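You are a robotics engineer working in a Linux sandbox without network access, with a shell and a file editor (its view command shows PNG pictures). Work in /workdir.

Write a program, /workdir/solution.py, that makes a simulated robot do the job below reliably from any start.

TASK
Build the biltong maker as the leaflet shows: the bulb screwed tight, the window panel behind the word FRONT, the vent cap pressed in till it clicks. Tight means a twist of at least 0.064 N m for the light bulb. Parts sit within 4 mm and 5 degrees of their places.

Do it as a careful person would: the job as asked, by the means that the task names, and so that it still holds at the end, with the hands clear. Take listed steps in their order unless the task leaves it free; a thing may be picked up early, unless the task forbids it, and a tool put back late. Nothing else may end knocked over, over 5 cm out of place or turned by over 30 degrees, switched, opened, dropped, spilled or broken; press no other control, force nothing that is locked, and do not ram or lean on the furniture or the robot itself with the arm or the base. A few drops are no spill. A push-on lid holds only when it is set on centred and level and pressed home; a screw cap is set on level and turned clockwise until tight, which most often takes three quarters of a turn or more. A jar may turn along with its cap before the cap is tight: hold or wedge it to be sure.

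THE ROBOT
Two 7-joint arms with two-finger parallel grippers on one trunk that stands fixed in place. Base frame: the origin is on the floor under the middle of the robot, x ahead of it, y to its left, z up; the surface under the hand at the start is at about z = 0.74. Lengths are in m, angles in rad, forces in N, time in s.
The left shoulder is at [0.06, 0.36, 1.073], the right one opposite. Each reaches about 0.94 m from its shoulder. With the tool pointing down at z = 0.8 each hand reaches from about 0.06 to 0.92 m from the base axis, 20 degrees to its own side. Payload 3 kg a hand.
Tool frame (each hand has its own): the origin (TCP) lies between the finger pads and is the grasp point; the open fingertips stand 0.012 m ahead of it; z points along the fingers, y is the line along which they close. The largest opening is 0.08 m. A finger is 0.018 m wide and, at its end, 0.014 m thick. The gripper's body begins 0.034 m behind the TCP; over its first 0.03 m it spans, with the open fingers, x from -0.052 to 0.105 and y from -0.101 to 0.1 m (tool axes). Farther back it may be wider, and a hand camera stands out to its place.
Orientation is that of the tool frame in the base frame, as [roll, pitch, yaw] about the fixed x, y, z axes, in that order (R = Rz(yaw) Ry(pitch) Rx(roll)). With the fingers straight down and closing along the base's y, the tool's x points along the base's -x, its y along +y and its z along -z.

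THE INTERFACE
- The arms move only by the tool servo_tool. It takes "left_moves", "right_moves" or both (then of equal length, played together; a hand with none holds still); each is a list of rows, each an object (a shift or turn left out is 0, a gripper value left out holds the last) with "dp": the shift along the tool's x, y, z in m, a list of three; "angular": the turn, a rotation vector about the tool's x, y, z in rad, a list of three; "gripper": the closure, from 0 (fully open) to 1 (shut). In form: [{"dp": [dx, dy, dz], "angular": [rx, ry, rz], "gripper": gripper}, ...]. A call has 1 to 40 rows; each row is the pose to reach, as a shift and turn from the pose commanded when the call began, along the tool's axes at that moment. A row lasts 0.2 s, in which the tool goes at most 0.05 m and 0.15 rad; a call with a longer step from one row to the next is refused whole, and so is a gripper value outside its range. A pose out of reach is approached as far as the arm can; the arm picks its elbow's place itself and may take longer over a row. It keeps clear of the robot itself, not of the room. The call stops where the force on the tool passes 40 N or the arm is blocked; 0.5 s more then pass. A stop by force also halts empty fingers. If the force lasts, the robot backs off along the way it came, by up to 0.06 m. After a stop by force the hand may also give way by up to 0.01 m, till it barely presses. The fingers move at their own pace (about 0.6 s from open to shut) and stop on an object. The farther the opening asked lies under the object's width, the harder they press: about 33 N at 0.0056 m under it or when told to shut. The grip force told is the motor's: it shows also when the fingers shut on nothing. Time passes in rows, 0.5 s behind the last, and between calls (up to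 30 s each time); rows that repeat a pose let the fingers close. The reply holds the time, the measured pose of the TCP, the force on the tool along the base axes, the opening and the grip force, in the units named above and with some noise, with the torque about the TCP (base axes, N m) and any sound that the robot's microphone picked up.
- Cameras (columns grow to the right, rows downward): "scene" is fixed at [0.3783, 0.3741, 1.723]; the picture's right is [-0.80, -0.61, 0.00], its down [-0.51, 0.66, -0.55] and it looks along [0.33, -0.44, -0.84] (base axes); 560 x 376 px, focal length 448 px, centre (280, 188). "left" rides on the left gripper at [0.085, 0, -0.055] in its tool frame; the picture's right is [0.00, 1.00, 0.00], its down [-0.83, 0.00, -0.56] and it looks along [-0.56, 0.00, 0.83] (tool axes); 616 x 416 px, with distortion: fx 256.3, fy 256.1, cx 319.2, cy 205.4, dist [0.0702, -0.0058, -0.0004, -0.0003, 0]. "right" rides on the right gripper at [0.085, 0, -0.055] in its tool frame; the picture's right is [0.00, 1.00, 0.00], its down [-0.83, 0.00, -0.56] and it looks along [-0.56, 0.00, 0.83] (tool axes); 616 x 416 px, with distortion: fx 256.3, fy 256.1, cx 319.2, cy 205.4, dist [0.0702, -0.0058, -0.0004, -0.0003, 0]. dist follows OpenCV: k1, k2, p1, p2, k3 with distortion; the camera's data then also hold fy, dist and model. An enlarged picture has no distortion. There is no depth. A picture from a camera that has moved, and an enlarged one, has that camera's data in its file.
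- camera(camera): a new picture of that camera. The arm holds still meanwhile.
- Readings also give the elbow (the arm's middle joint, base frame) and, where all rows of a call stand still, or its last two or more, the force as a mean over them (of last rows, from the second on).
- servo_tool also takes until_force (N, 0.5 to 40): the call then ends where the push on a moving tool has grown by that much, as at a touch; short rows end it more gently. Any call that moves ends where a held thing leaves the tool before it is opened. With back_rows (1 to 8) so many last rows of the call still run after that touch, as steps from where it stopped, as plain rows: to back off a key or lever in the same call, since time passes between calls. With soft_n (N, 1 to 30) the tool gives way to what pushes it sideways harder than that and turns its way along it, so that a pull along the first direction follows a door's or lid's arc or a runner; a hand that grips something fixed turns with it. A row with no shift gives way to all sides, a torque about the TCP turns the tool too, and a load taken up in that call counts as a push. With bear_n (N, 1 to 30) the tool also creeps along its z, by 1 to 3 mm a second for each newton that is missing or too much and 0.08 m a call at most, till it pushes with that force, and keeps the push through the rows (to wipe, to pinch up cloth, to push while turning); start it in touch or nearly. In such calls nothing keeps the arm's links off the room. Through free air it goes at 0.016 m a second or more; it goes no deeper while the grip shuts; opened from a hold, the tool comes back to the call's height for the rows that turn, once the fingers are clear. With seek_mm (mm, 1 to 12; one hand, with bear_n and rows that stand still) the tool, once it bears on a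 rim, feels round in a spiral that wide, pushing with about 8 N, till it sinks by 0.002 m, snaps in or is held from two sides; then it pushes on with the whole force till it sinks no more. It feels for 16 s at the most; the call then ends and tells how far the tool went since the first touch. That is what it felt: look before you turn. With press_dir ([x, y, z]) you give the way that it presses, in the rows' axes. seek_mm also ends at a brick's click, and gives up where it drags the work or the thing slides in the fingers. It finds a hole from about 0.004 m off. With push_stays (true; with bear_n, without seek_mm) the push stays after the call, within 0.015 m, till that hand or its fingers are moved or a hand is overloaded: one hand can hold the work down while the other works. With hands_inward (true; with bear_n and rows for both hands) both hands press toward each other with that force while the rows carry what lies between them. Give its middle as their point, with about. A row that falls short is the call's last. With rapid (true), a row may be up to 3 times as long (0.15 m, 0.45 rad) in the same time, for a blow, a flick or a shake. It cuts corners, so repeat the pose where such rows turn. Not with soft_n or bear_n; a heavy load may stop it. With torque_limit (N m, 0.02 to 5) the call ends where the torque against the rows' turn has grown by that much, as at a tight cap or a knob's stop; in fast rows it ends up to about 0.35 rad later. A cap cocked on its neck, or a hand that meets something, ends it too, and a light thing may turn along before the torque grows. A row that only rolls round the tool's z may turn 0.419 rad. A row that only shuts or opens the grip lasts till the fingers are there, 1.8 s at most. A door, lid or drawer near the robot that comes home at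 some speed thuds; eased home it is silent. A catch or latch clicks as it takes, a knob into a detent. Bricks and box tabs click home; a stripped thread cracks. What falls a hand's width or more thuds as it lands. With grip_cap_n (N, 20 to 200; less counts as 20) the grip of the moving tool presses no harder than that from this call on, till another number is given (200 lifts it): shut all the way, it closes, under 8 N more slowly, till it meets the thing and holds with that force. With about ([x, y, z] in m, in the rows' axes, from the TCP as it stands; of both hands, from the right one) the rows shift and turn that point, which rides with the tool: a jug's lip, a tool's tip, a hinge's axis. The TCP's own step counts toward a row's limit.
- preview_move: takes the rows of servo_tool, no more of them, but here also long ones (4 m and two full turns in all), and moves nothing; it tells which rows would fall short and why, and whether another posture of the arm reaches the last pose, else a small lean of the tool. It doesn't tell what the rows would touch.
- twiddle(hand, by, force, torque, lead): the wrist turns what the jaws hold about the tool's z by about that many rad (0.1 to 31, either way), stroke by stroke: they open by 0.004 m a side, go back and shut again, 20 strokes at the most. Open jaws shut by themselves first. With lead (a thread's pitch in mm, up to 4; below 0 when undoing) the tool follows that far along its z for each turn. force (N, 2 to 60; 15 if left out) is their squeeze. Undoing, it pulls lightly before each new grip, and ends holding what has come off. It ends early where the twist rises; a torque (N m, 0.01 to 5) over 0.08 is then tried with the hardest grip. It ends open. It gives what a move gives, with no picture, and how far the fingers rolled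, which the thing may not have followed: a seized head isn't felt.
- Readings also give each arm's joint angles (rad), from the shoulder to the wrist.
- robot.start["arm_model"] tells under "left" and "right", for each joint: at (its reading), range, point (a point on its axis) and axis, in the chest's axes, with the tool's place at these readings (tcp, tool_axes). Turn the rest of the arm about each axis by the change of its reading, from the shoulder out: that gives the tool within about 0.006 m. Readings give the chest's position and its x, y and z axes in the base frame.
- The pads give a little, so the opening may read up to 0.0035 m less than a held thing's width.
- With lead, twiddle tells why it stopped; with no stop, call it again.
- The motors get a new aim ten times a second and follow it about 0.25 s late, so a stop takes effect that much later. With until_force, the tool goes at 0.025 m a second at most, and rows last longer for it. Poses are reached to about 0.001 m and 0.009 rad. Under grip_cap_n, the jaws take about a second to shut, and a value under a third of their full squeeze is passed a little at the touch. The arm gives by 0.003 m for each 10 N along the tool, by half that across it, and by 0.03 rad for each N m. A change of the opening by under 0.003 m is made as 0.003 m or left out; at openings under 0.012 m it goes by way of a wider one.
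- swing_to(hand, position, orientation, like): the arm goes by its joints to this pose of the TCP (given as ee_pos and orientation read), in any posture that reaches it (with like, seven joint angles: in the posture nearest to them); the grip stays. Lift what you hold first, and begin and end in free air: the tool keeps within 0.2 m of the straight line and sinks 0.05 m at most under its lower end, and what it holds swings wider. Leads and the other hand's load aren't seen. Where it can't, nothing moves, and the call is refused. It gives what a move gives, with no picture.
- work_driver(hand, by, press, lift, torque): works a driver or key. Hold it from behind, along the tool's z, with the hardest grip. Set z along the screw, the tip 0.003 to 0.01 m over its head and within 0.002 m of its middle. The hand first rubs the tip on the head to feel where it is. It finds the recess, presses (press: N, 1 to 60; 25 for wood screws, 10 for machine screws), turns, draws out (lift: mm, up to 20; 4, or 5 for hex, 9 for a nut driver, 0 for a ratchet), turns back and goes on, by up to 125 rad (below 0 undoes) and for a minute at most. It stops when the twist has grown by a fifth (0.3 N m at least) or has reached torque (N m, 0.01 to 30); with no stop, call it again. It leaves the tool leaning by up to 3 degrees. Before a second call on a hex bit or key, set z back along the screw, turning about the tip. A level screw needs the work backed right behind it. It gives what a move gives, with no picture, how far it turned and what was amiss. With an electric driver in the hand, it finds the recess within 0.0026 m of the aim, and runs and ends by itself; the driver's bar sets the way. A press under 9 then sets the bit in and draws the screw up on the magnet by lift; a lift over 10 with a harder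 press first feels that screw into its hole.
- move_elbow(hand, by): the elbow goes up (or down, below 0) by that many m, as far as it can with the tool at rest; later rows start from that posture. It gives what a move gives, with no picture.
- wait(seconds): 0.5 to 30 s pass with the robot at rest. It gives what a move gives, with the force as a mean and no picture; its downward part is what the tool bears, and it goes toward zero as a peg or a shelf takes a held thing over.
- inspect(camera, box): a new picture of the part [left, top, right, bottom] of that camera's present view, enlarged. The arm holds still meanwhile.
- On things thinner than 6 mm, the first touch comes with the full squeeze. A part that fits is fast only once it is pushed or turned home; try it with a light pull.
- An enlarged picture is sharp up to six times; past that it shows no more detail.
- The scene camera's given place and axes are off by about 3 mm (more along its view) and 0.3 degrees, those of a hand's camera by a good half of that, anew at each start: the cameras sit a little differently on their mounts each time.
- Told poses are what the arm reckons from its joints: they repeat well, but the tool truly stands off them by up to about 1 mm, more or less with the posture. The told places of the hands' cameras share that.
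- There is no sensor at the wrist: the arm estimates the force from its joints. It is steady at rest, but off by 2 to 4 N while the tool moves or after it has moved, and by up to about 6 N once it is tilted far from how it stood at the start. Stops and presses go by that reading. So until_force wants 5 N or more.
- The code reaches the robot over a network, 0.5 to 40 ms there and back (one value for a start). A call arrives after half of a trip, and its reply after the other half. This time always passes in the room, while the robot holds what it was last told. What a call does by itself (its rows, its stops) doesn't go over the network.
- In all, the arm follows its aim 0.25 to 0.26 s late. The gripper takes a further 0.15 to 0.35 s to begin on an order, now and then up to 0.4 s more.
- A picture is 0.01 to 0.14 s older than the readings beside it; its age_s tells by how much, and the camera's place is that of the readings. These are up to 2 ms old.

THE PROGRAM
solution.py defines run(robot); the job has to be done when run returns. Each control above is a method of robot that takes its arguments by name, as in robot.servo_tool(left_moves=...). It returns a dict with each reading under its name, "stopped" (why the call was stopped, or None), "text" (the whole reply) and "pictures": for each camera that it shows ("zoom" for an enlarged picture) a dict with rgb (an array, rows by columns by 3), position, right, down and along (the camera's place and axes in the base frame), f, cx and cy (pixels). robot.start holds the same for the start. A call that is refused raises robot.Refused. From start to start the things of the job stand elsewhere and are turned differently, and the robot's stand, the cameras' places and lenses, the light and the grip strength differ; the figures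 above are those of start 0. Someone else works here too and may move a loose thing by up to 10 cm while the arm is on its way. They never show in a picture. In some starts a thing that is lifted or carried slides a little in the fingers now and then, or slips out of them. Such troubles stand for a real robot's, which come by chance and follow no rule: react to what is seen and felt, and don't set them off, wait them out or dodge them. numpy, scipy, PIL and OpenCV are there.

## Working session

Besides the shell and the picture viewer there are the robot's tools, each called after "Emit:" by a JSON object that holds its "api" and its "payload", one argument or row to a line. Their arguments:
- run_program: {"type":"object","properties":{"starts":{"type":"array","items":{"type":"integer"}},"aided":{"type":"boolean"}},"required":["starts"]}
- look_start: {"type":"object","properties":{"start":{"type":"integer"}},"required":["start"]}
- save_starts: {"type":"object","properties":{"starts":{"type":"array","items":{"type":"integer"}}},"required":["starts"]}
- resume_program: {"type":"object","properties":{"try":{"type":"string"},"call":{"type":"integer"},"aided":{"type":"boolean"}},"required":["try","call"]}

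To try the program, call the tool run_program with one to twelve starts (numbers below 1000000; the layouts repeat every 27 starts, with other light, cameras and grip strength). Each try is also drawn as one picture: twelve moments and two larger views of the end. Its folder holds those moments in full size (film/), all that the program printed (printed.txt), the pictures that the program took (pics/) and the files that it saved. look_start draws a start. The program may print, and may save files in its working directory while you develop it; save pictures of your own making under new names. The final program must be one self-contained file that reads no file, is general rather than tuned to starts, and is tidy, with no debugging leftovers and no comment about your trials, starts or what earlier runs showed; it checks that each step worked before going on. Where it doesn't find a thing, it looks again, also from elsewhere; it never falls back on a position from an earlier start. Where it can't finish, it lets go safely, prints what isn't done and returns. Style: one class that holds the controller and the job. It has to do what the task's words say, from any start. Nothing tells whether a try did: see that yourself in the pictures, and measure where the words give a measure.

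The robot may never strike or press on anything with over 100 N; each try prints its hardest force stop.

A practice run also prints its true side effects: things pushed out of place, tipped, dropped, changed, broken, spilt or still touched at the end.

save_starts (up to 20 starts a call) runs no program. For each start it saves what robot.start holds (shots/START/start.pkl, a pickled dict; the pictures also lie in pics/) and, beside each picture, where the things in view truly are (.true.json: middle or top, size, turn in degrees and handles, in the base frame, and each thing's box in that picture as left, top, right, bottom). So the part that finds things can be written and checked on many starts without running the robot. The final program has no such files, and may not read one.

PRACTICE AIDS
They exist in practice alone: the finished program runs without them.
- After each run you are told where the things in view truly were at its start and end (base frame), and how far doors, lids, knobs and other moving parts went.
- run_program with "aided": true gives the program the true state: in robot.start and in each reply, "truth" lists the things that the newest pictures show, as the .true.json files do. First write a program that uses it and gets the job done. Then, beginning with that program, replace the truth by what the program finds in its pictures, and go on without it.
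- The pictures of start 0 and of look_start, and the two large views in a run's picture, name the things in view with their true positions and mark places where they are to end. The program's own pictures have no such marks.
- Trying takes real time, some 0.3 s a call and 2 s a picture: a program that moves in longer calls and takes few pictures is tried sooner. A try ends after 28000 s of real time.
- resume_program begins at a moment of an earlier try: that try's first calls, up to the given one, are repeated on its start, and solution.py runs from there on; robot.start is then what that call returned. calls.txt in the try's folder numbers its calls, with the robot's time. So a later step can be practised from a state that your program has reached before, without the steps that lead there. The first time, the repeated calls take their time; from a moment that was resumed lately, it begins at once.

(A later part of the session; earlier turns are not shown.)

```bash
cd /workdir; cat src/00_head.py src/10_shapes.py
```

```text
"""Builds the biltong maker: bulb, drip pan, four panels, three rods, lid and vent cap.

Parts are found by matching their shapes to pictures from the hand cameras. While one hand
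holds a part over its place, the other looks at both, and the offset seen is taken out.
Lengths are in metres and angles in degrees unless a name says otherwise.
"""
from functools import partial
from itertools import groupby, product
from types import SimpleNamespace

import cv2
import numpy as np
from scipy.spatial.transform import Rotation

HANDS = ("left", "right")
OTHER = {"left": "right", "right": "left"}
SIDE = {"left": 1, "right": -1}

# The robot.
UPPER_ARM, FOREARM, WRIST_OFFSET, WRIST_TO_TCP = 0.3266, 0.3928, 0.088, 0.207
FOREARM_BEND = np.arctan2(0.0825, 0.384)
ROLL_INWARD, ROLL_OUTWARD = 209.0, 119.0
OPEN, FINGERTIP = 0.08, 0.012
DOWN = np.diag([-1.0, 1.0, -1.0, 1.0])
CAMERA = np.array([[0, -0.8285, -0.56, 0.085], [1, 0, 0, 0], [0, -0.56, 0.8285, -0.055], [0, 0, 0, 1]])
MOUNT_ERROR = np.r_[0.0013, 0.0013, 0.0025, np.radians([0.15, 0.15, 0.15])]
VIEW_ERROR = np.r_[0.0006, 0.0006, 0.0006, np.radians([0.05, 0.05, 0.05])]
PARK = {"left": (0.52, 0.33, 1.22), "right": (0.52, -0.45, 1.2)}
STATIONS = ({"left": (0.6, 0.27), "right": (0.6, -0.4)}, {"right": (0.62, -0.1)})
MORE_STATIONS = ({"right": (0.52, -0.3), "left": (0.55, 0.08)},)
NEAREST = 0.45
WORKSPACE = ((0.42, 1.0), (-0.7, 0.5))
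EASY_REACH = 0.765
BASE_PLAY = 0.041
STANDOFF, RETREAT = 0.07, 0.06
GRAZE = 0.0015
LEAST_DEPTH = 0.01
HANDOVER, AWKWARD, FORBIDDEN = 0.6, 1.2, 100.0

# How far a pose may be off, as a shift and a turn, and the least quality of a fit that counts.
ROUGHLY = (0.005, 0.005, 0.0002, 0.02, 0.02, 2.0)
NEARLY = (0.0015, 0.0015, 0, 0, 0, 0.5)
STANDING = (0.003, 0.001, 0.0007, 1.5, 0.1, 0.2)
LEANING = (0.001, 0.0004, 0.0003, 1.2, 0.05, 0.2)
HELD = (0.0013, 0.001, 0.0013, 0.6, 0.8, 0.6)
ROLLED = (0.002, 0.001, 0.002, 7.0, 7.0, 0.5)
SLID = (0.006, 0.0015, 0.006, 1.5, 4.0, 1.5)
SET_DOWN = (0.002, 0.002, 0.003, 2.0, 2.0, 0.7)
DROPPED = (0.005, 0.005, 0.004, 3.0, 3.0, 2.5)
FOUND, LIKELY, ALIKE = 0.25, 0.7, 0.55
SEATED_ASIDE, SEATED_ABOVE, SEATED_BELOW = 0.008, 0.0045, 0.007
MOST_SKEW = 7.0
ATTEMPTS = 5

# The kit.
PANELS = ("back", "window", "gauze")
TABLE = 0.74
BASE_TOP, GROOVE_FLOOR, UPRIGHT_TOP, PEG_TOP, SOCKET_TOP = 0.036, 0.012, 0.118, 0.128, 0.058
GROOVE_X, GROOVE_Y = 0.06775, 0.10775
PANEL_HEIGHT, PANEL_HALF, WIDE_HALF, GAUZE_HALF = 0.235, 0.0045, 0.1115, 0.062
LEDGE_OUT, NOTCH_FLOOR, TOOTH_TOP, NOTCH_PITCH = 0.0155, 0.213, 0.223, 0.035
SLOT_PITCH, SLOT_FLOOR = 0.052, 0.008
ROD_RADIUS, ROD_HALF, ROD_ON_REST = 0.006, 0.1015, 0.02
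LID_RIM, LID_TOP, COLLAR_TOP, COLLAR_RADIUS = 0.009, 0.018, 0.036, 0.027
LID_INNER = np.array([0.073, 0.113])
CAP_SPIGOT, CAP_TOP, CAP_RADIUS = 0.010, 0.024, 0.026
BULB_CENTRE, BULB_RADIUS, BULB_GRIP = 0.0495, 0.0225, 0.0575
PAN_TOP = 0.018
BOX_TOP = GROOVE_FLOOR + PANEL_HEIGHT


def shift(x=0.0, y=0.0, z=0.0):
    pose = np.eye(4)
    pose[:3, 3] = x, y, z
    return pose


def turn(axis, degrees):
    pose = np.eye(4)
    pose[:3, :3] = Rotation.from_euler(axis, degrees, degrees=True).as_matrix()
    return pose


def about(point, motion):
    """The motion, made about the given point instead of the origin."""
    return shift(*point) @ motion @ shift(*-np.asarray(point))


def twist(vector):
    """The pose of six numbers: a shift and a rotation vector in radians."""
    pose = shift(*vector[:3])
    pose[:3, :3] = Rotation.from_rotvec(vector[3:]).as_matrix()
    return pose


def untwist(pose):
    return np.r_[pose[:3, 3], Rotation.from_matrix(pose[:3, :3]).as_rotvec()]


def inverse(pose):
    return np.linalg.inv(pose)


def apply(pose, points):
    return np.asarray(points, float) @ pose[:3, :3].T + pose[:3, 3]


def unit(vectors):
    return vectors / np.maximum(np.linalg.norm(vectors, axis=-1, keepdims=True), 1e-12)


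def dot(a, b):
    return np.sum(a * b, axis=-1)


def wrap(degrees, period=360.0):
    return (degrees + period / 2) % period - period / 2


def distance(pose, other):
    """How far two poses are apart, in millimetres and degrees together."""
    step = untwist(inverse(pose) @ other)
    return np.linalg.norm(np.r_[1000 * step[:3], np.degrees(step[3:])])


def shortfall(value, enough):
    """A cost that is nothing at enough, one at zero and forbidding below zero."""
    return np.clip(1 - value / enough, 0, None) ** 2 + FORBIDDEN * (value < 0)


def heading(pose):
    return np.degrees(np.arctan2(pose[1, 0], pose[0, 0]))


def tool(position, yaw=0.0, tilt=0.0, roll=0.0):
    """A tool pose: fingers down, then tilted toward the heading yaw, the camera trailing."""
    return shift(*position) @ turn("z", yaw) @ turn("x", roll) @ turn("y", -tilt) @ DOWN


def sight_line(azimuth, elevation):
    """The direction in which one looks down at something from this elevation."""
    yaw, dip = np.radians(azimuth), np.radians(elevation)
    return np.stack([np.cos(yaw) * np.cos(dip), np.sin(yaw) * np.cos(dip), -np.sin(dip)], -1)


def box(x, y, z):
    """A box as its lowest and highest corner; a single number stands for a range about zero."""
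    return np.array([(-a, a) if np.isscalar(a) else sorted(a) for a in (x, y, z)], float).T


def box_edges(corners):
    low, high = corners
    edges = []
    for axis in range(3):
        for pick in product((low, high), repeat=2):
            ends = np.array([low, high])
            for other, corner in zip(((axis + 1) % 3, (axis + 2) % 3), pick):
                ends[:, other] = corner[other]
            if high[axis] > low[axis] and not any(np.array_equal(ends, e) for e in edges):
                edges.append(ends)
    return edges


def box_skin(corners, step):
    """Points on the surface of a box, about step apart."""
    axes = [np.linspace(a, b, int(np.ceil((b - a) / step)) + 1) for a, b in corners.T]
    grid = np.stack(np.meshgrid(*axes), -1).reshape(-1, 3)
    return grid[((grid == corners[0]) | (grid == corners[1])).any(1)]


def disc_boxes(radius, z):
    """Boxes that fill most of an upright cylinder."""
    return [box(radius * np.cos(a), radius * np.sin(a), z) for a in np.radians([20, 45, 70])]


def inset(corners, depth):
    """A box made smaller, as rounded edges make it look."""
    return corners + np.array([[1], [-1]]) * depth


def outline(x, y, z):
    return box_edges(box(x, y, (z, z)))


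def circle(radius, z, count=24):
    angles = np.linspace(0, 2 * np.pi, count, endpoint=False)
    return np.c_[radius * np.cos(angles), radius * np.sin(angles), np.full(count, z)]


def ring(radius, z, count=24):
    """A circle as tangents, each touching it in its middle."""
    corners = circle(radius / np.cos(np.pi / count), z, count)
    return list(np.stack([corners, np.roll(corners, 1, 0)], 1))


def dots(x, y, z, step=0.025):
    """Points that cover a level rectangle or line."""
    return box_skin(box(x, y, (z, z)), step)


def border(x, y, z, step=0.025):
    return np.unique(np.vstack([box_skin(edge, step) for edge in outline(x, y, z)]), axis=0)


def pieces(edges, longest=0.022):
    """The edges, cut into short pieces."""
    cut = []
    for start, end in edges:
        stops = np.linspace(start, end, int(np.ceil(np.linalg.norm(end - start) / longest)) + 1)
        cut += zip(stops[:-1], stops[1:])
    return np.array(cut).reshape(-1, 2, 3)


def shape(boxes, edges=(), marks=(), cones=(), balls=(), core=None, period=180):
    """What is known of a kind of thing, about the middle of its foot.

    boxes fill it; edges, cones (two ends and their radii) and balls give the lines that a picture
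    of it shows; marks are sets of points with the colour that they show from above, and core is
    one that shows its colour to all sides; period is the turn about the vertical after which it
    looks the same.
    """
    skin = np.vstack([box_skin(corners, 0.03) for corners in boxes])
    return SimpleNamespace(boxes=np.array(boxes), skin=skin, pieces=pieces(edges), marks=marks,
                           cones=cones, balls=balls, core=core, period=period)


def base_shape():
    gap = GROOVE_FLOOR, BASE_TOP
    boxes = [box(0.085, 0.125, (0, GROOVE_FLOOR)), box(0.0625, 0.1025, gap),
             *disc_boxes(0.016, (BASE_TOP, SOCKET_TOP))]
    edges = (box_edges(box(0.0848, 0.1248, (0.0008, BASE_TOP))) + ring(0.0157, SOCKET_TOP, 12)
             + outline(0.0726, 0.1127, BASE_TOP) + outline(0.0624, 0.1023, BASE_TOP))
    for side in (1, -1):
        across = (side * 0.0603, side * 0.0721)
        boxes += [box(0.059, across, (BASE_TOP, UPRIGHT_TOP)),
                  box((side * 0.073, side * 0.085), 0.125, gap),
                  box(0.073, (side * 0.113, side * 0.125), gap)]
        boxes += [box((end * 0.051, end * 0.059), across, (UPRIGHT_TOP, PEG_TOP))
                  for end in (1, -1)]
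        edges += box_edges(box(0.0588, (side * 0.0602, side * 0.0718), (0.0367, 0.117)))
    marks = [("wood", border(0.079, 0.119, BASE_TOP)), ("dark", border(GROOVE_X, GROOVE_Y, 0.034)),
             ("white", circle(0.012, SOCKET_TOP, 8)), ("wood", circle(0.035, BASE_TOP, 8)),
             ("table", border(0.1, 0.14, 0))]
    return shape(boxes, edges, marks)


def wide_shape():
    body = box(WIDE_HALF, PANEL_HALF, (0, PANEL_HEIGHT))
    return shape([body], box_edges(inset(body, 0.0002)))


def gauze_shape():
    body = box(GAUZE_HALF, PANEL_HALF, (0, PANEL_HEIGHT))
    ledge = box(0.052, (PANEL_HALF, LEDGE_OUT), (0.203, NOTCH_FLOOR))
    teeth = [box((side * near, side * far), (PANEL_HALF, LEDGE_OUT), (NOTCH_FLOOR, TOOTH_TOP))
             for side in (1, -1) for near, far in ((0.007, 0.028), (0.042, 0.052))]
    edges = box_edges(inset(body, (0.0002, 0.0002, 0.0006)))
    edges += [e for e in box_edges(ledge) if e[0, 2] < NOTCH_FLOOR]
    edges += [e for tooth in teeth for e in box_edges(tooth) if e[1, 2] > NOTCH_FLOOR]
    return shape([body, ledge, *teeth], edges, period=360)


def holder_shape():
    slots = SLOT_PITCH * (np.arange(4) - 1.5)
    walls = np.r_[-0.1, np.c_[slots - 0.00525, slots + 0.00525].ravel(), 0.1].reshape(-1, 2)
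    boxes = [box(0.113, wall, (0, BASE_TOP)) for wall in walls]
    boxes += [box((end * 0.113, end * 0.123), 0.1, (0, BASE_TOP)) for end in (1, -1)]
    edges = box_edges(box(0.123, 0.1, (0, BASE_TOP)))
    for slot in slots:
        edges += outline(0.113, (slot - 0.00525, slot + 0.00525), BASE_TOP)
    tops = np.vstack([dots(0.05, (slot, slot), SLOT_FLOOR + PANEL_HEIGHT) for slot in slots])
    marks = [("solid", border(0.113, 0.09, BASE_TOP)), ("solid", tops),
             ("table", border(0.138, 0.115, 0))]
    return shape(boxes, edges, marks)


def lid_shape():
    body = box(0.085, 0.125, (0, LID_TOP))
    edges = box_edges(inset(body, 0.0002)) + ring(0.0261, COLLAR_TOP, 16) + ring(0.0227, COLLAR_TOP, 16)
    marks = [("wood", border(0.075, 0.115, LID_TOP)), ("wood", border(0.045, 0.06, LID_TOP)),
             ("plain", circle(0.025, COLLAR_TOP, 12)), ("table", border(0.097, 0.137, 0))]
    return shape([body, *disc_boxes(COLLAR_RADIUS, (LID_TOP, COLLAR_TOP))], edges, marks)


def pan_shape():
    edges = [edge * np.where(edge[0] != edge[1], 0.88, 1)
             for edge in outline(0.0495, 0.0995, PAN_TOP) + outline(0.0493, 0.0993, 0.001)]
    marks = [("plain", dots(0.03, 0.08, 0.01)), ("plain", border(0.043, 0.092, PAN_TOP)),
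             ("table", border(0.06, 0.11, 0.01))]
    return shape([box(0.05, 0.1, (0, PAN_TOP))], edges, marks)


def bulb_shape():
    boxes = [*disc_boxes(0.016, (0.034, 0.065)), box(0.005, 0.005, (0, 0.034))]
    marks = [("white", circle(0.008, BULB_CENTRE, 4)), ("white", circle(0.017, BULB_CENTRE, 8)),
             ("tinted", circle(0.032, BULB_CENTRE, 12))]
    heights = 0.004, 0.009, 0.0135, 0.018, 0.022, 0.026, 0.03, 0.034, 0.038
    radii = 0.0068, 0.0068, 0.0068, 0.0075, 0.009, 0.0108, 0.0133, 0.0163, 0.0193
    cones = [((0, 0, heights[i]), (0, 0, heights[i + 1]), radii[i:i + 2]) for i in range(8)]
    return shape(boxes, marks=marks, cones=cones, balls=[((0, 0, BULB_CENTRE), BULB_RADIUS)], period=0)


def cap_shape():
    boxes = [*disc_boxes(CAP_RADIUS, (CAP_SPIGOT, CAP_TOP)), *disc_boxes(0.021, (0, CAP_SPIGOT))]
    edges = ring(CAP_RADIUS - 0.0005, CAP_TOP - 0.0005, 20) + ring(CAP_RADIUS, CAP_SPIGOT, 20)
    marks = [("grey", circle(0.01, CAP_TOP, 4)), ("grey", circle(0.021, CAP_TOP, 10)),
             ("tinted", circle(0.035, CAP_SPIGOT, 12))]
    return shape(boxes, edges, marks, period=0,
                 cones=[((0, 0, CAP_SPIGOT), (0, 0, CAP_TOP - 0.002), (CAP_RADIUS,) * 2)])


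def rod_shape():
    """Unlike the other shapes, a rod is given about its centre."""
    ends = [edge[:, [0, 2, 1]] for side in (1, -1) for edge in ring(0.0056, side * (ROD_HALF - 0.0004), 10)]
    beside = np.array(list(product((-0.014, 0.014), (-0.094, -0.086, 0.086, 0.094), [0])))
    tips = np.array([(0, y, 0) for y in (-0.096, -0.086, 0.086, 0.096)])
    marks = [("wood", dots((0, 0), 0.08, 0, 0.015)), ("wood", tips), ("table", beside),
             ("table", np.array([(0, 0.11, 0), (0, -0.11, 0)]))]
    return shape([box(0.0045, ROD_HALF, 0.0045)], ends, marks, core=marks[0],
                 cones=[((0, -ROD_HALF, 0), (0, ROD_HALF, 0), (ROD_RADIUS,) * 2)])


def rest_shape():
    boxes, edges = [box(0.04, 0.064, (0, 0.003))], []
    for side in (1, -1):
        across = (side * 0.064, side * 0.076)
        rail = box(0.048, across, (0, 0.014))
        teeth = [box((x - 0.0025, x + 0.0025), across, (0.014, 0.02))
                 for x in map(sum, product((-NOTCH_PITCH, 0, NOTCH_PITCH), (-0.0105, 0.0105)))]
        boxes += [rail, *teeth]
        edges += box_edges(rail) + [e for tooth in teeth for e in box_edges(tooth) if e[0, 2] > 0.019]
    beside = np.array(list(product((-0.047, 0.047), np.linspace(-0.05, 0.05, 5), [0])))
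    beyond = np.array(list(product((-0.0175, 0.0175), (-0.095, -0.085, 0.085, 0.095), [0])))
    tips = np.array(list(product((-0.045, 0.045), (-0.07, 0.07), [0.017])))
    marks = [("wood", dots(0.034, 0.068, 0.006, 0.017)), ("wood", tips), ("table", beside), ("table", beyond)]
    return shape(boxes, edges, marks)


def hand_boxes(width):
    """The hand in its tool frame, with the fingers this far apart: five boxes, then the fingers'."""
    boxes = [box(0.018, 0.102, (-0.105, -0.034)), box((-0.052, -0.03), 0.016, (-0.081, -0.045)),
             box((0.076, 0.108), 0.013, (-0.082, -0.05)), box((0.03, 0.076), 0.005, (-0.098, -0.068)),
             box(0.04, 0.04, (-0.2, -0.105))]
    for side in (1, -1):
        inner = side * width / 2
        boxes += [box(0.009, (inner, inner + side * 0.014), (-0.006, 0.012)),
                  box(0.009, (inner + side * 0.006, inner + side * 0.017), (-0.011, -0.006)),
                  box(0.0095, (inner + side * 0.01, inner + side * 0.02), (-0.016, -0.011)),
                  box(0.0105, (inner + side * 0.014, inner + side * 0.025), (-0.034, -0.016))]
    return np.array(boxes)


SHAPES = {
    "base": base_shape(), "holder": holder_shape(), "lid": lid_shape(), "pan": pan_shape(),
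    "bulb": bulb_shape(), "cap": cap_shape(), "rod": rod_shape(), "rest": rest_shape(),
    "back": wide_shape(), "window": wide_shape(), "gauze": gauze_shape(),
}


def skin_of(*items):
    return np.vstack([apply(item.pose, item.shape.skin) for item in items])


def thing(kind, pose):
    """A thing on the table.

    While it is held, pivot is the tool's pose in the thing's frame, grip is what that was planned to be,
    and home is where it was taken from. seats are the poses in the base's frame in which it may
    end, and seat is the one that it has once it is built in.
    """
    return SimpleNamespace(kind=kind, shape=SHAPES[kind], pose=pose, pivot=np.eye(4), quality=0.0,
                           grip=None, home=pose, seats=[], seat=None)
```

```bash
cd /workdir; cat src/20_vision.py
```

```text
def make_view(picture, hand, tool_pose, hands):
    """A picture with its camera's told place on the hand and the hands that may hide things."""
    camera = np.eye(4)
    camera[:3] = np.array([picture[key] for key in ("right", "down", "along", "position")]).T
    light = cv2.GaussianBlur(picture["rgb"].astype(np.float32), (0, 0), 0.6) + 8
    return SimpleNamespace(light=light, focal=picture["f"], hand=hand, hands=hands,
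                           centre=np.array([picture["cx"], picture["cy"]]) - 0.5,
                           tool=tool_pose, lens=inverse(tool_pose) @ camera, camera=camera, maps={},
                           known=None)


def project(view, points):
    local = apply(inverse(view.camera), points)
    return local[..., :2] / np.maximum(local[..., 2:], 1e-3) * view.focal + view.centre


def in_picture(view, pixels):
    return ((pixels > 2) & (pixels < np.array(view.light.shape[1::-1]) - 3)).all(-1)


def sample(image, pixels):
    flat = pixels.reshape(-1, pixels.shape[-2], 2).astype(np.float32)
    values = cv2.remap(image, flat, None, cv2.INTER_LINEAR, borderMode=cv2.BORDER_REPLICATE)
    return values.reshape(pixels.shape[:-1] + image.shape[2:])


def hidden(eye, points, things, skin=0.0007):
    """Which of the points the things hide from the eye."""
    blocked = np.zeros(points.shape[:-1], bool)
    for item in things:
        into = inverse(item.pose)
        start = apply(into, eye)
        rays = apply(into, points) - start
        rays[np.abs(rays) < 1e-9] = 1e-9
        for low, high in item.shape.boxes:
            if ((low < start) & (start < high)).all():
                continue
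            first, second = (low + skin - start) / rays, (high - skin - start) / rays
            enter, leave = np.minimum(first, second).max(-1), np.maximum(first, second).min(-1)
            blocked |= (enter < leave) & (enter > 0) & (enter < 1)
    return blocked


def colour_map(view, name):
    """How surely each pixel shows the named colour, from 0 to 1."""
    red, green, blue = np.log(np.moveaxis(view.light, -1, 0))
    warm, light = red - blue, (red + green + blue) / 3

    def above(value, level, width):
        return np.clip((value - level) / width + 0.5, 0, 1)

    leaf = above(green - (red + blue) / 2, 0.12, 0.06) * (1 - above(warm, 0.15, 0.1))
    wood, table = above(warm, 0.22, 0.12), above(-warm, 0.2, 0.1) * (1 - leaf)
    plain = np.clip(1 - wood - table - leaf, 0, 1)
    level = np.median(light[table > 0.5]) if (table > 0.5).any() else np.median(light)
    white = plain * above(light, min(level + 0.25, 5.4), 0.2)
    return {"wood": wood, "table": table, "green": leaf, "plain": plain, "white": white,
            "grey": plain - white, "tinted": 1 - plain, "solid": 1 - table,
            "dark": above(level - light, 0.45, 0.4) * (1 - table)}[name].astype(np.float32)


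def colours(view, name):
    """A view's map of the named colour, or with "free" of what no hand covers; each is made once."""
    if name not in view.maps:
        view.maps[name] = free_pixels(view) if name == "free" else colour_map(view, name)
    return view.maps[name]


def plan_view(views, name, height, grid):
    """The named colour as the views show it at this height, and where they show it at all."""
    points = np.dstack([grid, np.full(grid.shape[:2], height)])
    total, weight = np.zeros((2,) + grid.shape[:2], np.float32)
    for view in views:
        eye, pixels = view.camera[:3, 3], project(view, points)
        steep = unit(eye - points)[..., 2] ** 6
        seen = steep * in_picture(view, pixels) * sample(colours(view, "free"), pixels)
        total += seen * sample(colours(view, name), pixels)
        weight += seen
    return (total + 0.003) / (weight + 0.01)


def bare_table(views, spots, step=0.005):
    """Which of the spots the views show as table; small marks and gleams on it don't count."""
    low, high = spots.min((0, 1)) - 0.03, spots.max((0, 1)) + 0.03
    grid = np.dstack(np.meshgrid(*map(np.arange, low, high, (step, step)), indexing="ij"))
    table = (plan_view(views, "table", TABLE, grid) > 0.5).astype(np.uint8)
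    table = cv2.morphologyEx(table, cv2.MORPH_CLOSE, np.ones((5, 5), np.uint8))
    cells = np.round((spots - low) / step).astype(int)
    return table[cells[..., 0], cells[..., 1]] > 0


def free_pixels(view):
    """A mask of the pixels that no hand covers."""
    mask = np.ones(view.light.shape[:2], np.float32)
    for hand in view.hands:
        for corners in hand.shape.boxes:
            points = apply(hand.pose, box_skin(corners, 0.03))
            points = points[apply(inverse(view.camera), points)[:, 2] > 0.03]
            if len(points):
                hull = cv2.convexHull(project(view, points).astype(np.int32))
                cv2.fillConvexPoly(mask, hull, 0.0)
    return mask


def scan(views, kind, height, count, step=0.003):
    """The likeliest places of a kind of thing standing at this height, with their scores."""
    form = SHAPES[kind]
    pad = int(0.19 / step)
    xs, ys = (np.arange(low - pad * step, high + pad * step, step) for low, high in WORKSPACE)
    grid = np.dstack(np.meshgrid(xs, ys, indexing="ij"))
    maps = [plan_view(views, name, height + points[0, 2], grid) for name, points in form.marks]
    rows, columns = len(xs) - 2 * pad, len(ys) - 2 * pad
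    yaws = np.arange(-90, 90, 3.0) if form.period else [0.0]
    best, best_yaw = np.zeros((2, rows, columns), np.float32)
    for yaw in yaws:
        score = np.ones((rows, columns), np.float32)
        for colours, (_, points) in zip(maps, form.marks):
            cells = np.round(apply(turn("z", yaw), points)[:, :2] / step).astype(int) + pad
            score *= 0.1 + 0.9 * sum(colours[i:i + rows, j:j + columns] for i, j in cells) / len(cells)
        best_yaw[score > best] = yaw
        best = np.maximum(best, score)
    found = []
    for _ in range(count):
        i, j = np.unravel_index(best.argmax(), best.shape)
        pose = shift(xs[i + pad], ys[j + pad], height) @ turn("z", best_yaw[i, j])
        found.append((float(best[i, j]) ** (1 / len(maps)), pose))
        cv2.circle(best, (int(j), int(i)), int(0.012 / step), 0.0, -1)
    return found


def likeness(views, item):
    """How well the colours in the views suit a thing at its pose, from 0 to 1."""
    scores = []
    for name, points in item.shape.marks:
        spots = apply(item.pose, points)
        scores.append(0.1 + 0.9 * plan_view(views, name, spots[0, 2], spots[None, :, :2]).mean())
    return np.prod(scores) ** (1 / len(scores))


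def core_shown(views, item, poses, others):
    """For each pose of a thing, the share of its core that has the right colour in the views."""
    if not item.shape.core:
        return np.ones(len(poses))
    name, points = item.shape.core
    spots = np.array([apply(pose, points) for pose in poses])
    total = weight = np.full(len(poses), 0.01)
    for view in views:
        pixels = project(view, spots)
        seen = in_picture(view, pixels) & ~hidden(view.camera[:3, 3], spots, [*others, *view.hands])
        total, weight = total + dot(seen, sample(colours(view, name), pixels)), weight + seen.sum(1)
    return total / weight


def lines_of(item, eye):
    """The pieces of line that a thing shows to an eye, in the thing's frame."""
    eye = apply(inverse(item.pose), eye)
    lines = [item.shape.pieces]
    for *ends, radii in item.shape.cones:
        axis, sight = np.subtract(ends[1], ends[0]), eye - ends[0]
        side = np.cross(unit(axis), sight)
        facing = (radii[0] + (radii[1] - radii[0]) * (sight @ axis) / (axis @ axis)) / np.linalg.norm(side)
        if abs(facing) < 0.9:
            front, flank = facing * unit(np.cross(side, axis)), np.sqrt(1 - facing ** 2) * unit(side)
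            lines.append(pieces([ends + np.outer(radii, front + way * flank) for way in (1, -1)]))
    for centre, radius in item.shape.balls:
        sight = eye - centre
        share = radius / np.linalg.norm(sight)
        across = unit(np.cross(sight, (0.3, 0.1, 1)))
        axes = np.array([across, np.cross(unit(sight), across), unit(sight)])
        rim = np.array(ring(radius * np.sqrt(1 - share ** 2), radius * share)) @ axes
        lines.append(rim[rim.mean(1)[:, 2] > -0.5 * radius] + centre)
    return np.concatenate(lines)


def known_lines(view, things):
    """A mask of the pixels on the lines that these things show in a view."""
    mask, eye = np.zeros(view.light.shape[:2], np.float32), view.camera[:3, 3]
    for item in things:
        lines = apply(item.pose, lines_of(item, eye))
        depths = apply(inverse(view.camera), lines)[..., 2].min(1)
        shown = (depths > 0.03) & ~hidden(eye, lines.mean(1), things)
        for ends, depth in zip(project(view, lines[shown]), depths[shown]):
            cv2.line(mask, *np.round(ends).astype(int).tolist(), 1.0, 2 + int(0.002 * view.focal / depth))
    return mask


def lever(frame, points, gradients):
    """How values with these gradients at these points change with a twist in this frame."""
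    local = gradients @ frame[:3, :3]
    return np.c_[local, np.cross(apply(inverse(frame), points), local)]


def trace(view, item, others, reach, peaks=6):
    """Looks for edges in a picture, up to reach to both sides of each visible line of a thing."""
    eye = view.camera[:3, 3]
    lines = apply(item.pose, lines_of(item, eye))
    near = np.linalg.norm(lines.mean(1) - eye, axis=1) < 0.05
    lines = np.concatenate([lines[~near], pieces(lines[near], 0.006)])
    ends = project(view, lines)
    length = np.linalg.norm(ends[:, 1] - ends[:, 0], axis=1)
    depth = apply(inverse(view.camera), lines.mean(1))[:, 2]
    keep = in_picture(view, ends).all(1) & (length > 1.5) & (depth > LEAST_DEPTH)
    tested = lines[:, :1] + np.array([0.1, 0.5, 0.9])[:, None] * (lines[:, 1:] - lines[:, :1])
    keep[keep] = ~hidden(eye, tested[keep], [item, *others, *view.hands]).any(1)
    if keep.sum() < 3:
        return None
    lines, ends, length, depth = lines[keep], ends[keep], length[keep], depth[keep]
    along, pixel = ends[:, 1] - ends[:, 0], depth / view.focal
    normal = unit(along[:, ::-1] * (1, -1))
    half = int(np.clip(reach / np.median(pixel), 4, 90))
    spots = ends[:, :1] + np.linspace(0.1, 0.9, 8)[:, None] * along[:, None]
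    steps = np.arange(-half - 2, half + 3)
    spots = spots[:, :, None] + steps[:, None] * normal[:, None, None]
    profile = sample(view.light, spots).mean(1)
    slope = np.linalg.norm(profile[:, 2:] ** 1.5 - profile[:, :-2] ** 1.5, axis=-1)
    before, at, after = slope[:, :-2], slope[:, 1:-1], slope[:, 2:]
    contrast = np.linalg.norm(np.log(profile[:, 3:-1] / profile[:, 1:-3]), axis=-1)
    if view.known is not None:
        contrast *= sample(view.known, spots).mean(1)[:, 2:-2] < 0.7
    crest = np.where((at >= before) & (at > after) & (contrast > 0.025), contrast, 0)
    place = steps[2:-2] + (before - after) / np.minimum(2 * (before - 2 * at + after), -1e-6)
    order = np.argsort(-crest, axis=1)[:, :peaks]
    crest, place = (np.take_along_axis(values, order, 1) for values in (crest, place))
    middle = lines.mean(1)
    sideways = np.c_[normal, -dot(normal, project(view, middle) - view.centre) / view.focal]
    return SimpleNamespace(view=view, item=item, points=middle, pixel=pixel,
                           gradients=sideways @ view.camera[:3, :3].T,
                           weight=np.clip(length / 12, 0.3, 1), strength=crest / (crest + 0.12),
                           offsets=np.where(crest > 0, place, 0) * pixel[:, None])


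def settle(traces, rows, sigmas, spent, starts, scales):
    """From each start, the steps that bring the lines onto nearby edges, and how each line matches.

    rows tell how each line moves with the unknowns, sigmas how far these may be off, and spent
    how far they have gone already.
    """
    offsets, strength, pixel, weight = (np.concatenate([getattr(t, key) for t in traces])
                                        for key in ("offsets", "strength", "pixel", "weight"))
    noise = np.hypot(0.0005, 0.5 * pixel)
    steps = starts
    for scale in scales:
        width = np.hypot(scale, 0.7 * pixel)[:, None]
        gaps = offsets - (steps @ rows.T)[..., None]
        pull = strength / (1 + (gaps / width) ** 2) ** 2
        pick = pull.argmax(-1)
        aims = offsets[np.arange(len(offsets)), pick]
        match = pull.max(-1) * weight
        weighted = rows.T * (match / np.hypot(noise, scale / 2) ** 2)[:, None]
        normal = weighted @ rows + np.diag(sigmas ** -2.0)
        right = dot(weighted, aims[:, None]) - spent / sigmas ** 2
        steps = np.linalg.solve(normal, right[..., None])[..., 0]
    return steps, match, weight


def fit(views, loose, fixed, mounts, calibrate=False):
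    """Moves the loose things till their lines lie on the edges in the views.

    loose holds pairs of a thing and how far its pose may be off, as a shift and a turn in its
    pivot's frame; if the base is among them, the parts built into it go along with it. Each view's
    camera gives a little too; with calibrate, so do the camera mounts. Each loose thing gets a
    quality, from 0 to 1.
    """
    items = [item for item, _ in loose]
    sigmas = [np.r_[sigma[:3], np.radians(sigma[3:])] + 1e-5 for _, sigma in loose]
    sigmas += [VIEW_ERROR] * len(views) + [MOUNT_ERROR * (1 if calibrate else 1e-3)] * len(HANDS)
    sigmas = np.array(sigmas)
    spent = np.zeros_like(sigmas)
    priors, told = [item.pose for item in items], dict(mounts)
    random = np.random.default_rng(0)
    base = next((i for i, item in enumerate(items) if item.kind == "base"), None)
    riders = [i for i, item in enumerate(items) if item.seat is not None and base is not None]

    def around(i):
        return [other for other in (*items, *fixed) if other is not items[i]]

    def placed(i, step):
        return priors[i] @ items[i].pivot @ twist(step) @ inverse(items[i].pivot)

    def place_all():
        for i, item in enumerate(items):
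            item.pose = placed(i, spent[i])
        for i in riders:
            items[i].pose = items[base].pose @ inverse(priors[base]) @ items[i].pose
        for hand, step in zip(HANDS, spent[-len(HANDS):]):
            mounts[hand] = told[hand] @ CAMERA @ twist(step) @ inverse(CAMERA)
        for view, step in zip(views, spent[len(items):]):
            view.camera = view.tool @ mounts[view.hand] @ view.lens @ twist(step)

    def improve(chosen, reach, starts, scales):
        place_all()
        traces, rows = [], []
        for (v, view), i in product(enumerate(views), chosen):
            found = trace(view, items[i], around(i), reach)
            if found:
                block = np.zeros((len(found.points),) + sigmas.shape)
                joints = {i: (1, items[i].pose @ items[i].pivot), len(items) + v: (-1, view.camera),
                          HANDS.index(view.hand) - len(HANDS): (-1, view.tool @ CAMERA)}
                if i in riders and base in chosen:
                    joints[base] = 1, items[base].pose @ items[base].pivot
                for index, (sign, frame) in joints.items():
                    block[:, index] = sign * lever(frame, found.points, found.gradients)
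                traces.append(found)
                rows.append(block.reshape(len(block), -1))
        if not traces:
            return
        steps, match, weight = settle(traces, np.vstack(rows), sigmas.ravel(), spent.ravel(),
                                      starts.reshape(len(starts), -1), scales)
        totals = spent + steps.reshape(starts.shape)
        owners = np.concatenate([[id(t.item)] * len(t.points) for t in traces])
        for i in chosen:
            poses = [placed(i, total[i]) for total in totals]
            match[:, owners == id(items[i])] *= core_shown(views, items[i], poses, around(i))[:, None]
        best = (match.sum(1) - 0.15 * ((totals / sigmas) ** 2).sum((1, 2))).argmax()
        moved = [*chosen, *range(len(items), len(spent))]
        spent[moved] = totals[best, moved]
        for i in chosen:
            own = owners == id(items[i])
            items[i].quality = match[best, own].sum() / (weight[own].sum() + 2)

    for i, item in sorted(enumerate(items), key=lambda pair: pair[0] != base and pair[0] not in riders):
        item.quality = 0.0
        size = np.linalg.norm(item.shape.skin - item.pivot[:3, 3], axis=1).max()
        play = sigmas[i, :3].max() + size * sigmas[i, 3:].max()
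        starts = np.zeros((80,) + sigmas.shape)
        starts[1:, i] = random.normal(size=(79, 6)) * sigmas[i]
        first = np.clip(play / 4, 0.001, 0.004)
        improve([i, *riders] if i == base else [i], 2 * play + 0.004, starts, np.geomspace(first, 0.0007, 7))
    for scale in (0.001, 0.0006):
        improve(range(len(items)), 0.004, np.zeros((1,) + sigmas.shape), [scale, 0.0005, 0.0004])
    place_all()


def lean_of(item, base_pose):
    """The angle by which a built-in panel leans; other parts don't lean."""
    top = apply(inverse(base_pose @ item.seat) @ item.pose, (0, 0, PANEL_HEIGHT))
    return -np.degrees(top[1] / PANEL_HEIGHT) if item.kind in PANELS else 0.0


def resting(item, things, ceiling):
    """The pose in which a thing comes to lie on the table, or on what is under the ceiling."""
    reach, depth = item.shape.skin.max(0), item.shape.skin[:, 2].min()
    foot = box_skin(box(reach[0], reach[1], (depth, depth)), 0.008)
    foot = foot if item.shape.period else foot[np.hypot(*foot.T[:2]) < reach[0]]
    place = shift(*item.pose[:2, 3]) @ turn("z", heading(item.pose))
    tops = np.full(len(foot), TABLE)
    for other in things:
        spots = apply(inverse(other.pose) @ place, foot)[:, :2]
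        for low, high in other.shape.boxes + (0, 0, other.pose[2, 3]):
            over = ((low[:2] < spots) & (spots < high[:2])).all(1) & (high[2] < ceiling)
            tops[over] = np.maximum(tops[over], high[2])
    leans = [turn("xy", angles) for angles in product(sorted(range(-16, 17, 2), key=abs), repeat=2)]
    heights = [round((tops - apply(lean, foot)[:, 2]).max(), 4) for lean in leans]
    return shift(z=min(heights)) @ place @ leans[np.argmin(heights)]


def overlaps(item, things, depth):
    """Whether a thing reaches this deep into one of the others; a rod may lie in its rest."""
    things = [other for other in things if {other.kind, item.kind} != {"rest", "rod"}]
    depth = min(depth, np.ptp(item.shape.skin, axis=0).min() / 3)
    return clearance(item.pose[None], item.shape.boxes, things)[0] < -depth
```

```bash
cd /workdir; cat src/40_look.py
```

```text
    # Looking

    def look(self, hand, points=None):
        """An enlarged picture of the points, or of nearly all that the hand's camera sees."""
        lens = self.lenses[hand]
        size = np.array(lens["rgb"].shape[1::-1])
        low, high = size * (0.1, 0), size * (0.9, 0.8)
        if points is not None:
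            local = apply(inverse(self.pose(hand) @ CAMERA), points)
            spots = np.clip(local[:, :2] / np.maximum(local[:, 2:], 0.02), -1.3, 1.3)
            spots *= 1 + lens["dist"][0] * dot(spots, spots)[:, None]
            pixels = spots * lens["f"] + (lens["cx"], lens["cy"])
            low = np.clip(pixels.min(0) - 15, 0, size - 70)
            high = np.clip(pixels.max(0) + 15, low + 70, size)
        reply = self.call("inspect", camera=hand, box=[int(value) for value in (*low, *high)])
        hands = [self.arm(hand)[0], *self.arm(OTHER[hand])]
        view = make_view(reply["pictures"]["zoom"], hand, self.pose(hand), hands)
        view.camera = view.tool @ self.mounts[hand] @ view.lens
        return view

    def vantage(self, hand, points, azimuth, elevation, away, taken=()):
        """A free tool pose from which the camera sees the points, looking about the given way.

        It had better see them from another side than the views that are taken already.
        """
        options = product(np.arange(-90, 91, 15), range(-9, 76, 12), (-0.05, 0, 0.07, 0.15),
                          (0, 25, -25), (0, 15))
        around, dips, farther, aside, raised = np.array(list(options)).T
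        sights = sight_line(azimuth + around, dips)
        eyes = (points.min(0) + points.max(0)) / 2 - sights * (away + farther[:, None])
        poses = tool_poses(np.c_[eyes, azimuth + around + aside, 0 * aside, 56 - dips + raised])
        poses = poses @ shift(*-CAMERA[:3, 3])
        cost = (angle_between(sights, sight_line(azimuth, elevation)) / 25 + 5 * np.abs(farther)
                + np.abs(aside) / 100 + raised / 100)
        for view in taken:
            cost += 2 * shortfall(angle_between(sights, unit(points.mean(0) - view.camera[:3, 3])), 35)
        load = self.held[OTHER[hand]]
        arm = self.arm(OTHER[hand]) if load else []
        ahead = self.arm_at(OTHER[hand], *self.courses[OTHER[hand]][-2:]) if load else []
        spare, body, tip = self.margins(hand, poses, OPEN, self.things + arm + ahead)
        cost += shortfall(spare - 0.015, 0.03) + shortfall(np.minimum(body, tip) - 0.02, 0.028)
        cost += FORBIDDEN * (poses[:, 0, 3] < NEAREST)
        order = np.argsort(cost)[:60]
        for i in order:
            local = apply(inverse(poses[i] @ CAMERA), points)
            outside = (np.abs(local[:, :2]) > local[:, 2:] * (1.1, 0.75)).any(1)
            screens = [*self.others(load), *arm, obstacle(poses[i], *hand_boxes(OPEN))]
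            cost[i] += 4 * (outside | hidden(eyes[i], points, screens, skin=0.002)).mean()
        best = order[cost[order].argmin()]
        return poses[best], cost[best]

    def observe(self, hand, points, azimuth, elevation, away=0.3, frame=None, taken=()):
        """Goes to see the points, and takes a picture of the frame's points or of these."""
        pose, cost = self.vantage(hand, points, azimuth, elevation, away, taken)
        if cost >= FORBIDDEN:
            raise RuntimeError(f"the {hand} hand finds no place to look from")
        self.travel(hand, pose)
        return self.look(hand, points if frame is None else frame)

    def refit(self, views, *loose, calibrate=False):
        """Fits things to the views, and tells whether all of them were found there."""
        items, before = [item for item, _ in loose], self.base.pose
        for item in items:
            if item.seat is not None:
                item.pose = before @ item.seat @ turn("x", lean_of(item, before))
        fit(views, loose, self.others(*items), self.mounts, calibrate)
        for item in self.others(*items):
            if item.seat is not None:
                item.pose = self.base.pose @ inverse(before) @ item.pose
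        for hand, item in self.held.items():
            if item:
                item.pivot = inverse(item.pose) @ self.pose(hand)
        return all(item.quality > FOUND for item in items)

    def search(self, views, kind, things, level=TABLE, dropped=False):
        """The best thing of a kind in the views that overlaps none of these things, or None.

        It stands at the given level, or, if it was dropped, on whatever lies about there.
        """
        height = level + {"bulb": 0.004, "rod": 0.013}.get(kind, 0)
        guesses, found = [], []
        for score, pose in scan(views, kind, height, {"rod": 20, "holder": 10}.get(kind, 3)):
            if kind == "rod":
                pose[2, 3] = level + (ROD_ON_REST if self.on_rest(pose) else ROD_RADIUS)
            if score > LIKELY:
                guesses.append((thing(kind, pose), ROUGHLY))
                lying = resting(thing(kind, pose), things, level + 0.04) if dropped else pose
                if distance(lying, pose) > 2:
                    guesses.append((thing(kind, lying), DROPPED))
        for item, sigma in guesses:
            if not overlaps(item, things, 0.012):
                standing = self.in_slots(item, "window") if kind == "holder" else []
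                fit(views, [(item, sigma)], things + standing, self.mounts)
                score = likeness(views, item)
                if score > ALIKE and item.quality > FOUND and not overlaps(item, things, 0.003):
                    found.append((score * item.quality, item))
        return max(found, key=lambda pair: pair[0])[1] if found else None

    def on_rest(self, pose):
        return any((np.abs(apply(inverse(rest.pose), pose[:3, 3])[:2]) < (0.045, 0.05)).all()
                   for rest in self.all_of("rest"))

    def all_of(self, *kinds):
        return [item for item in self.things if item.kind in kinds]

    def in_slots(self, holder, kind):
        return [thing(kind, holder.pose @ shift(0, SLOT_PITCH * (slot - 1.5), SLOT_FLOOR))
                for slot in range(4)]

    def overview(self, stations):
        """Pictures of the table from above, the hands at each pair of places in turn."""
        views = []
        for station in stations:
            for hand, (x, y) in station.items():
                if not self.held[hand]:
                    self.travel(hand, tool((x, y, 1.23), tilt=-8))
                    views.append(self.look(hand))
        return views

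    def rise(self):
        """Takes both hands up from where they start, to see the table from above."""
        for hand in HANDS:
            x, y, z = self.pose(hand)[:3, 3]
            self.move(hand, tool((max(x, 0.5), y, z + 0.02)), tool((max(x, 0.55), min(y, 0.3), 1.2)))

    def survey(self):
        """Finds all the parts, the holder, the rod rest and what stands round them."""
        self.things, self.room = [], self.room[:1]
        self.views = self.overview(STATIONS)
        self.base = self.discover("base")
        self.find_room(self.views)
        self.discover("lid")
        holder = self.discover("holder")
        self.things += self.in_slots(holder, "window")
        self.calibrate(self.views)
        self.base_start = self.base.pose
        self.find_panels(self.views)
        for kind in ("pan", "rest", "rod", "rod", "rod", "cap"):
            self.discover(kind)
        self.room.append(obstacle(self.discover("bulb").pose, *disc_boxes(0.02, (-0.004, 0.02))))

    def discover(self, kind):
        """Adds a thing of this kind to those that are known, looking from elsewhere if need be."""
        item = self.search(self.views, kind, self.things)
        if not item:
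            self.views += self.overview(MORE_STATIONS)
            item = self.search(self.views, kind, self.things)
        if not item:
            raise RuntimeError(f"no {kind} is to be seen")
        self.things.append(item)
        return item

    def find_room(self, views):
        """Takes what lies left of the table's edge, and the paper behind the base, as tall obstacles."""
        xs, ys = np.arange(0.5, 1.2, 0.005), np.arange(-0.8, 0.9, 0.005)
        grid = np.dstack(np.meshgrid(xs, ys, indexing="ij"))
        table = plan_view(views, "table", TABLE, grid)[xs < 0.8] > 0.6
        boxes = [box((-1, 2), (ys[table.mean(0) > 0.3].max(), 2), (0, 2))]
        paper = (plan_view(views, "plain", TABLE, grid) > 0.7).astype(np.uint8)
        paper = cv2.morphologyEx(paper, cv2.MORPH_OPEN, np.ones((2, 10), np.uint8))
        x, y, _ = self.base.pose[:3, 3]
        for left in np.arange(y + 0.1, y - 0.6, -0.1):
            rows = paper[:, (ys <= left) & (ys > left - 0.1)].any(1) & (xs > x + 0.12)
            if rows.any():
                foot = xs[rows.argmax()]
                boxes += [box((foot + lean, 2), (left - 0.1, left), (0, TABLE + height))
                          for lean, height in ((0, 0.1), (0.02, 0.2), (0.04, 0.28))]
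        self.room.append(obstacle(np.eye(4), *boxes))

    def calibrate(self, views):
        """Looks at the base from several sides to learn how the cameras sit, and where FRONT is."""
        socket = apply(self.base.pose, [(0, 0, UPRIGHT_TOP - 0.03)])
        frame = apply(self.base.pose, self.base.shape.skin)
        close = []
        for hand in reversed(HANDS):
            for azimuth, elevation in ((15, 75), (80, 55), (0, 40)):
                close.append(self.observe(hand, socket, -SIDE[hand] * azimuth, elevation, 0.28, frame))
        if not self.refit(close + views, (self.base, ROUGHLY), calibrate=True):
            raise RuntimeError("the base is not where it was seen")
        face = np.array(list(product([-0.085], np.linspace(-0.06, 0.06, 120), np.linspace(0.01, 0.026, 12))))
        light = sample(close[-1].light, project(close[-1], apply(self.base.pose, face))).mean(-1)
        if (light < 0.7 * np.percentile(light, 70)).mean() < 0.05:
            self.base.pose = self.base.pose @ turn("z", 180)

    def find_panels(self, views):
        """Tells which panel stands in each slot of the holder, and how."""
        holder = self.all_of("holder")[0]
        frame = apply(holder.pose, box_skin(box(0.123, 0.1, (0, BOX_TOP)), 1))
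        tops = apply(holder.pose, box_skin(box((-0.1, 0), 0.08, (0.15, BOX_TOP)), 1))
        views = views + [self.observe("left", tops, heading(holder.pose) + aside, 45, 0.33, frame)
                         for aside in (-20, 10)]
        self.refit(views, (holder, ROUGHLY))
        self.things = self.others(*self.all_of("window"))
        panels = self.in_slots(holder, "window")
        for slot, blank in enumerate(panels):
            options = [thing("window", blank.pose), thing("gauze", blank.pose),
                       thing("gauze", blank.pose @ turn("z", 180))]
            for option in options:
                fit(views, [(option, STANDING)], self.things + panels[:slot] + panels[slot + 1:], self.mounts)
            panels[slot] = max(options, key=lambda option: option.quality)
        wide = [panel for panel in panels if panel.kind == "window"]
        if len(wide) != 2:
            raise RuntimeError("the holder doesn't hold two wide and two gauze panels")
        edge = dots(0.1, (0, 0), PANEL_HEIGHT, 0.01)
        green = colours(views[-1], "green")
        max(wide, key=lambda panel: sample(green, project(views[-1], apply(panel.pose, edge))).mean()).kind = "back"
        self.things += panels

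    def look_round(self, item, directions):
        """Pictures of a thing from these directions, each by the free hand that gets there best."""
        views, points = [], skin_of(item)
        for azimuth, elevation in directions:
            cost, hand = min((self.vantage(hand, points, azimuth, elevation, 0.35)[1], hand)
                             for hand in HANDS if not self.held[hand])
            if cost < FORBIDDEN:
                frame = apply(shift(*item.pose[:3, 3]), box_skin(box(0.12, 0.12, 0), 1))
                views.append(self.observe(hand, points, azimuth, elevation, 0.35, np.vstack([points, frame]), views))
        return views

    def find_again(self, part):
        """Looks over the table anew, for this part above all, and follows what has been moved."""
        views, holder = self.overview(STATIONS), part and self.hand_with(part)
        if holder:
            self.fit_held(holder, [self.look(holder), *self.look_round(part, [(0, 20), (60, 20)])])
        elif part:
            views += self.look_round(thing(part.kind, self.landings(part)[0]), [(0, 75), (0, 45)])
        for item in self.all_of("base", "holder", "lid", "pan", "rest", "rod", "bulb", "cap", *PANELS):
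            if item.seat is None and item is not part:
                self.follow_up(item, views)
        if part and not holder and not self.follow_up(part, views, dropped=True):
            if not self.follow_up(part, views + self.overview(MORE_STATIONS), dropped=True):
                raise RuntimeError(f"the {part.kind} is nowhere to be seen")

    def fit_held(self, hand, views, *anchors):
        """Finds out how the held part lies in the fingers, even if it has slid a good way."""
        item = best = self.held[hand]
        self.refit(views, (item, HANDLING[item.kind].held), *anchors)
        for pose in slides(item):
            slid = thing(item.kind, pose)
            slid.pivot = item.pivot
            fit(views, [(slid, SLID)], self.others(item), self.mounts)
            best = slid if slid.quality > best.quality + 0.2 / len(views) else best
        if best is not item:
            item.pose, item.pivot = best.pose, inverse(best.pose) @ self.pose(hand)
            self.refit(views, (item, HANDLING[item.kind].held), *anchors)

    def landings(self, item):
        """Where a part may have fallen: straight down from where it was last, or in or by a seat."""
        below = resting(item, self.others(item), skin_of(item)[:, 2].min() + 0.003)
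        misses = shift(), shift(z=0.01), shift(0.017, 0, 0.01), shift(-0.017, 0, 0.01)
        return [below, *(self.base.pose @ miss @ seat for miss in misses for seat in item.seats)]

    def follow_up(self, item, views, dropped=False):
        """Finds a thing where it was, or else wherever it fits better, and tells whether it did."""
        riders = [other for other in self.things if self.rides_on(other, item)]
        things, levels = self.others(item, *riders), [TABLE]
        sigma = STANDING if item.kind in PANELS else ROUGHLY
        guesses = [(item.pose, sigma), (item.home, sigma)]
        if dropped:
            views = [SimpleNamespace(**{**vars(view), "known": known_lines(view, things)}) for view in views]
            guesses += [(pose, DROPPED) for pose in (item.pose, item.home, *self.landings(item))]
            levels += [lid.pose[2, 3] + LID_TOP for lid in self.all_of("lid") if lid.seat is not None]
        options = [thing(item.kind, pose) for pose, _ in guesses]
        for option, (_, sigma) in zip(options, guesses):
            fit(views, [(option, sigma)], things + riders, self.mounts)
        if item.kind == "rod":
            options[2:] = [option for option in options[2:] if not overlaps(option, things, 0.004)]
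        if item.kind not in PANELS:
            options += [self.search(views, item.kind, things, level, dropped) for level in levels]
        best = max(filter(None, options), key=lambda option: option.quality + 0.03 * (option is options[0]))
        if best.quality > FOUND and (dropped or best is not options[0] or item.kind in PANELS):
            if item.shape.period == 180 and abs(wrap(heading(best.pose) - heading(item.pose))) > 90:
                best.pose = best.pose @ turn("z", 180)
            for rider in riders:
                rider.pose = rider.home = best.pose @ inverse(item.pose) @ rider.pose
            item.pose = item.home = best.pose
        return best.quality > FOUND

    def rides_on(self, item, carrier):
        """Whether a thing goes along when the base or the holder is moved."""
        if carrier.kind == "holder":
            inside = np.abs(apply(inverse(carrier.pose), item.pose[:3, 3])) < (0.1, 0.1, 0.02)
            return item.kind in PANELS and inside.all()
        return carrier.kind == "base" and item.seat is not None
```

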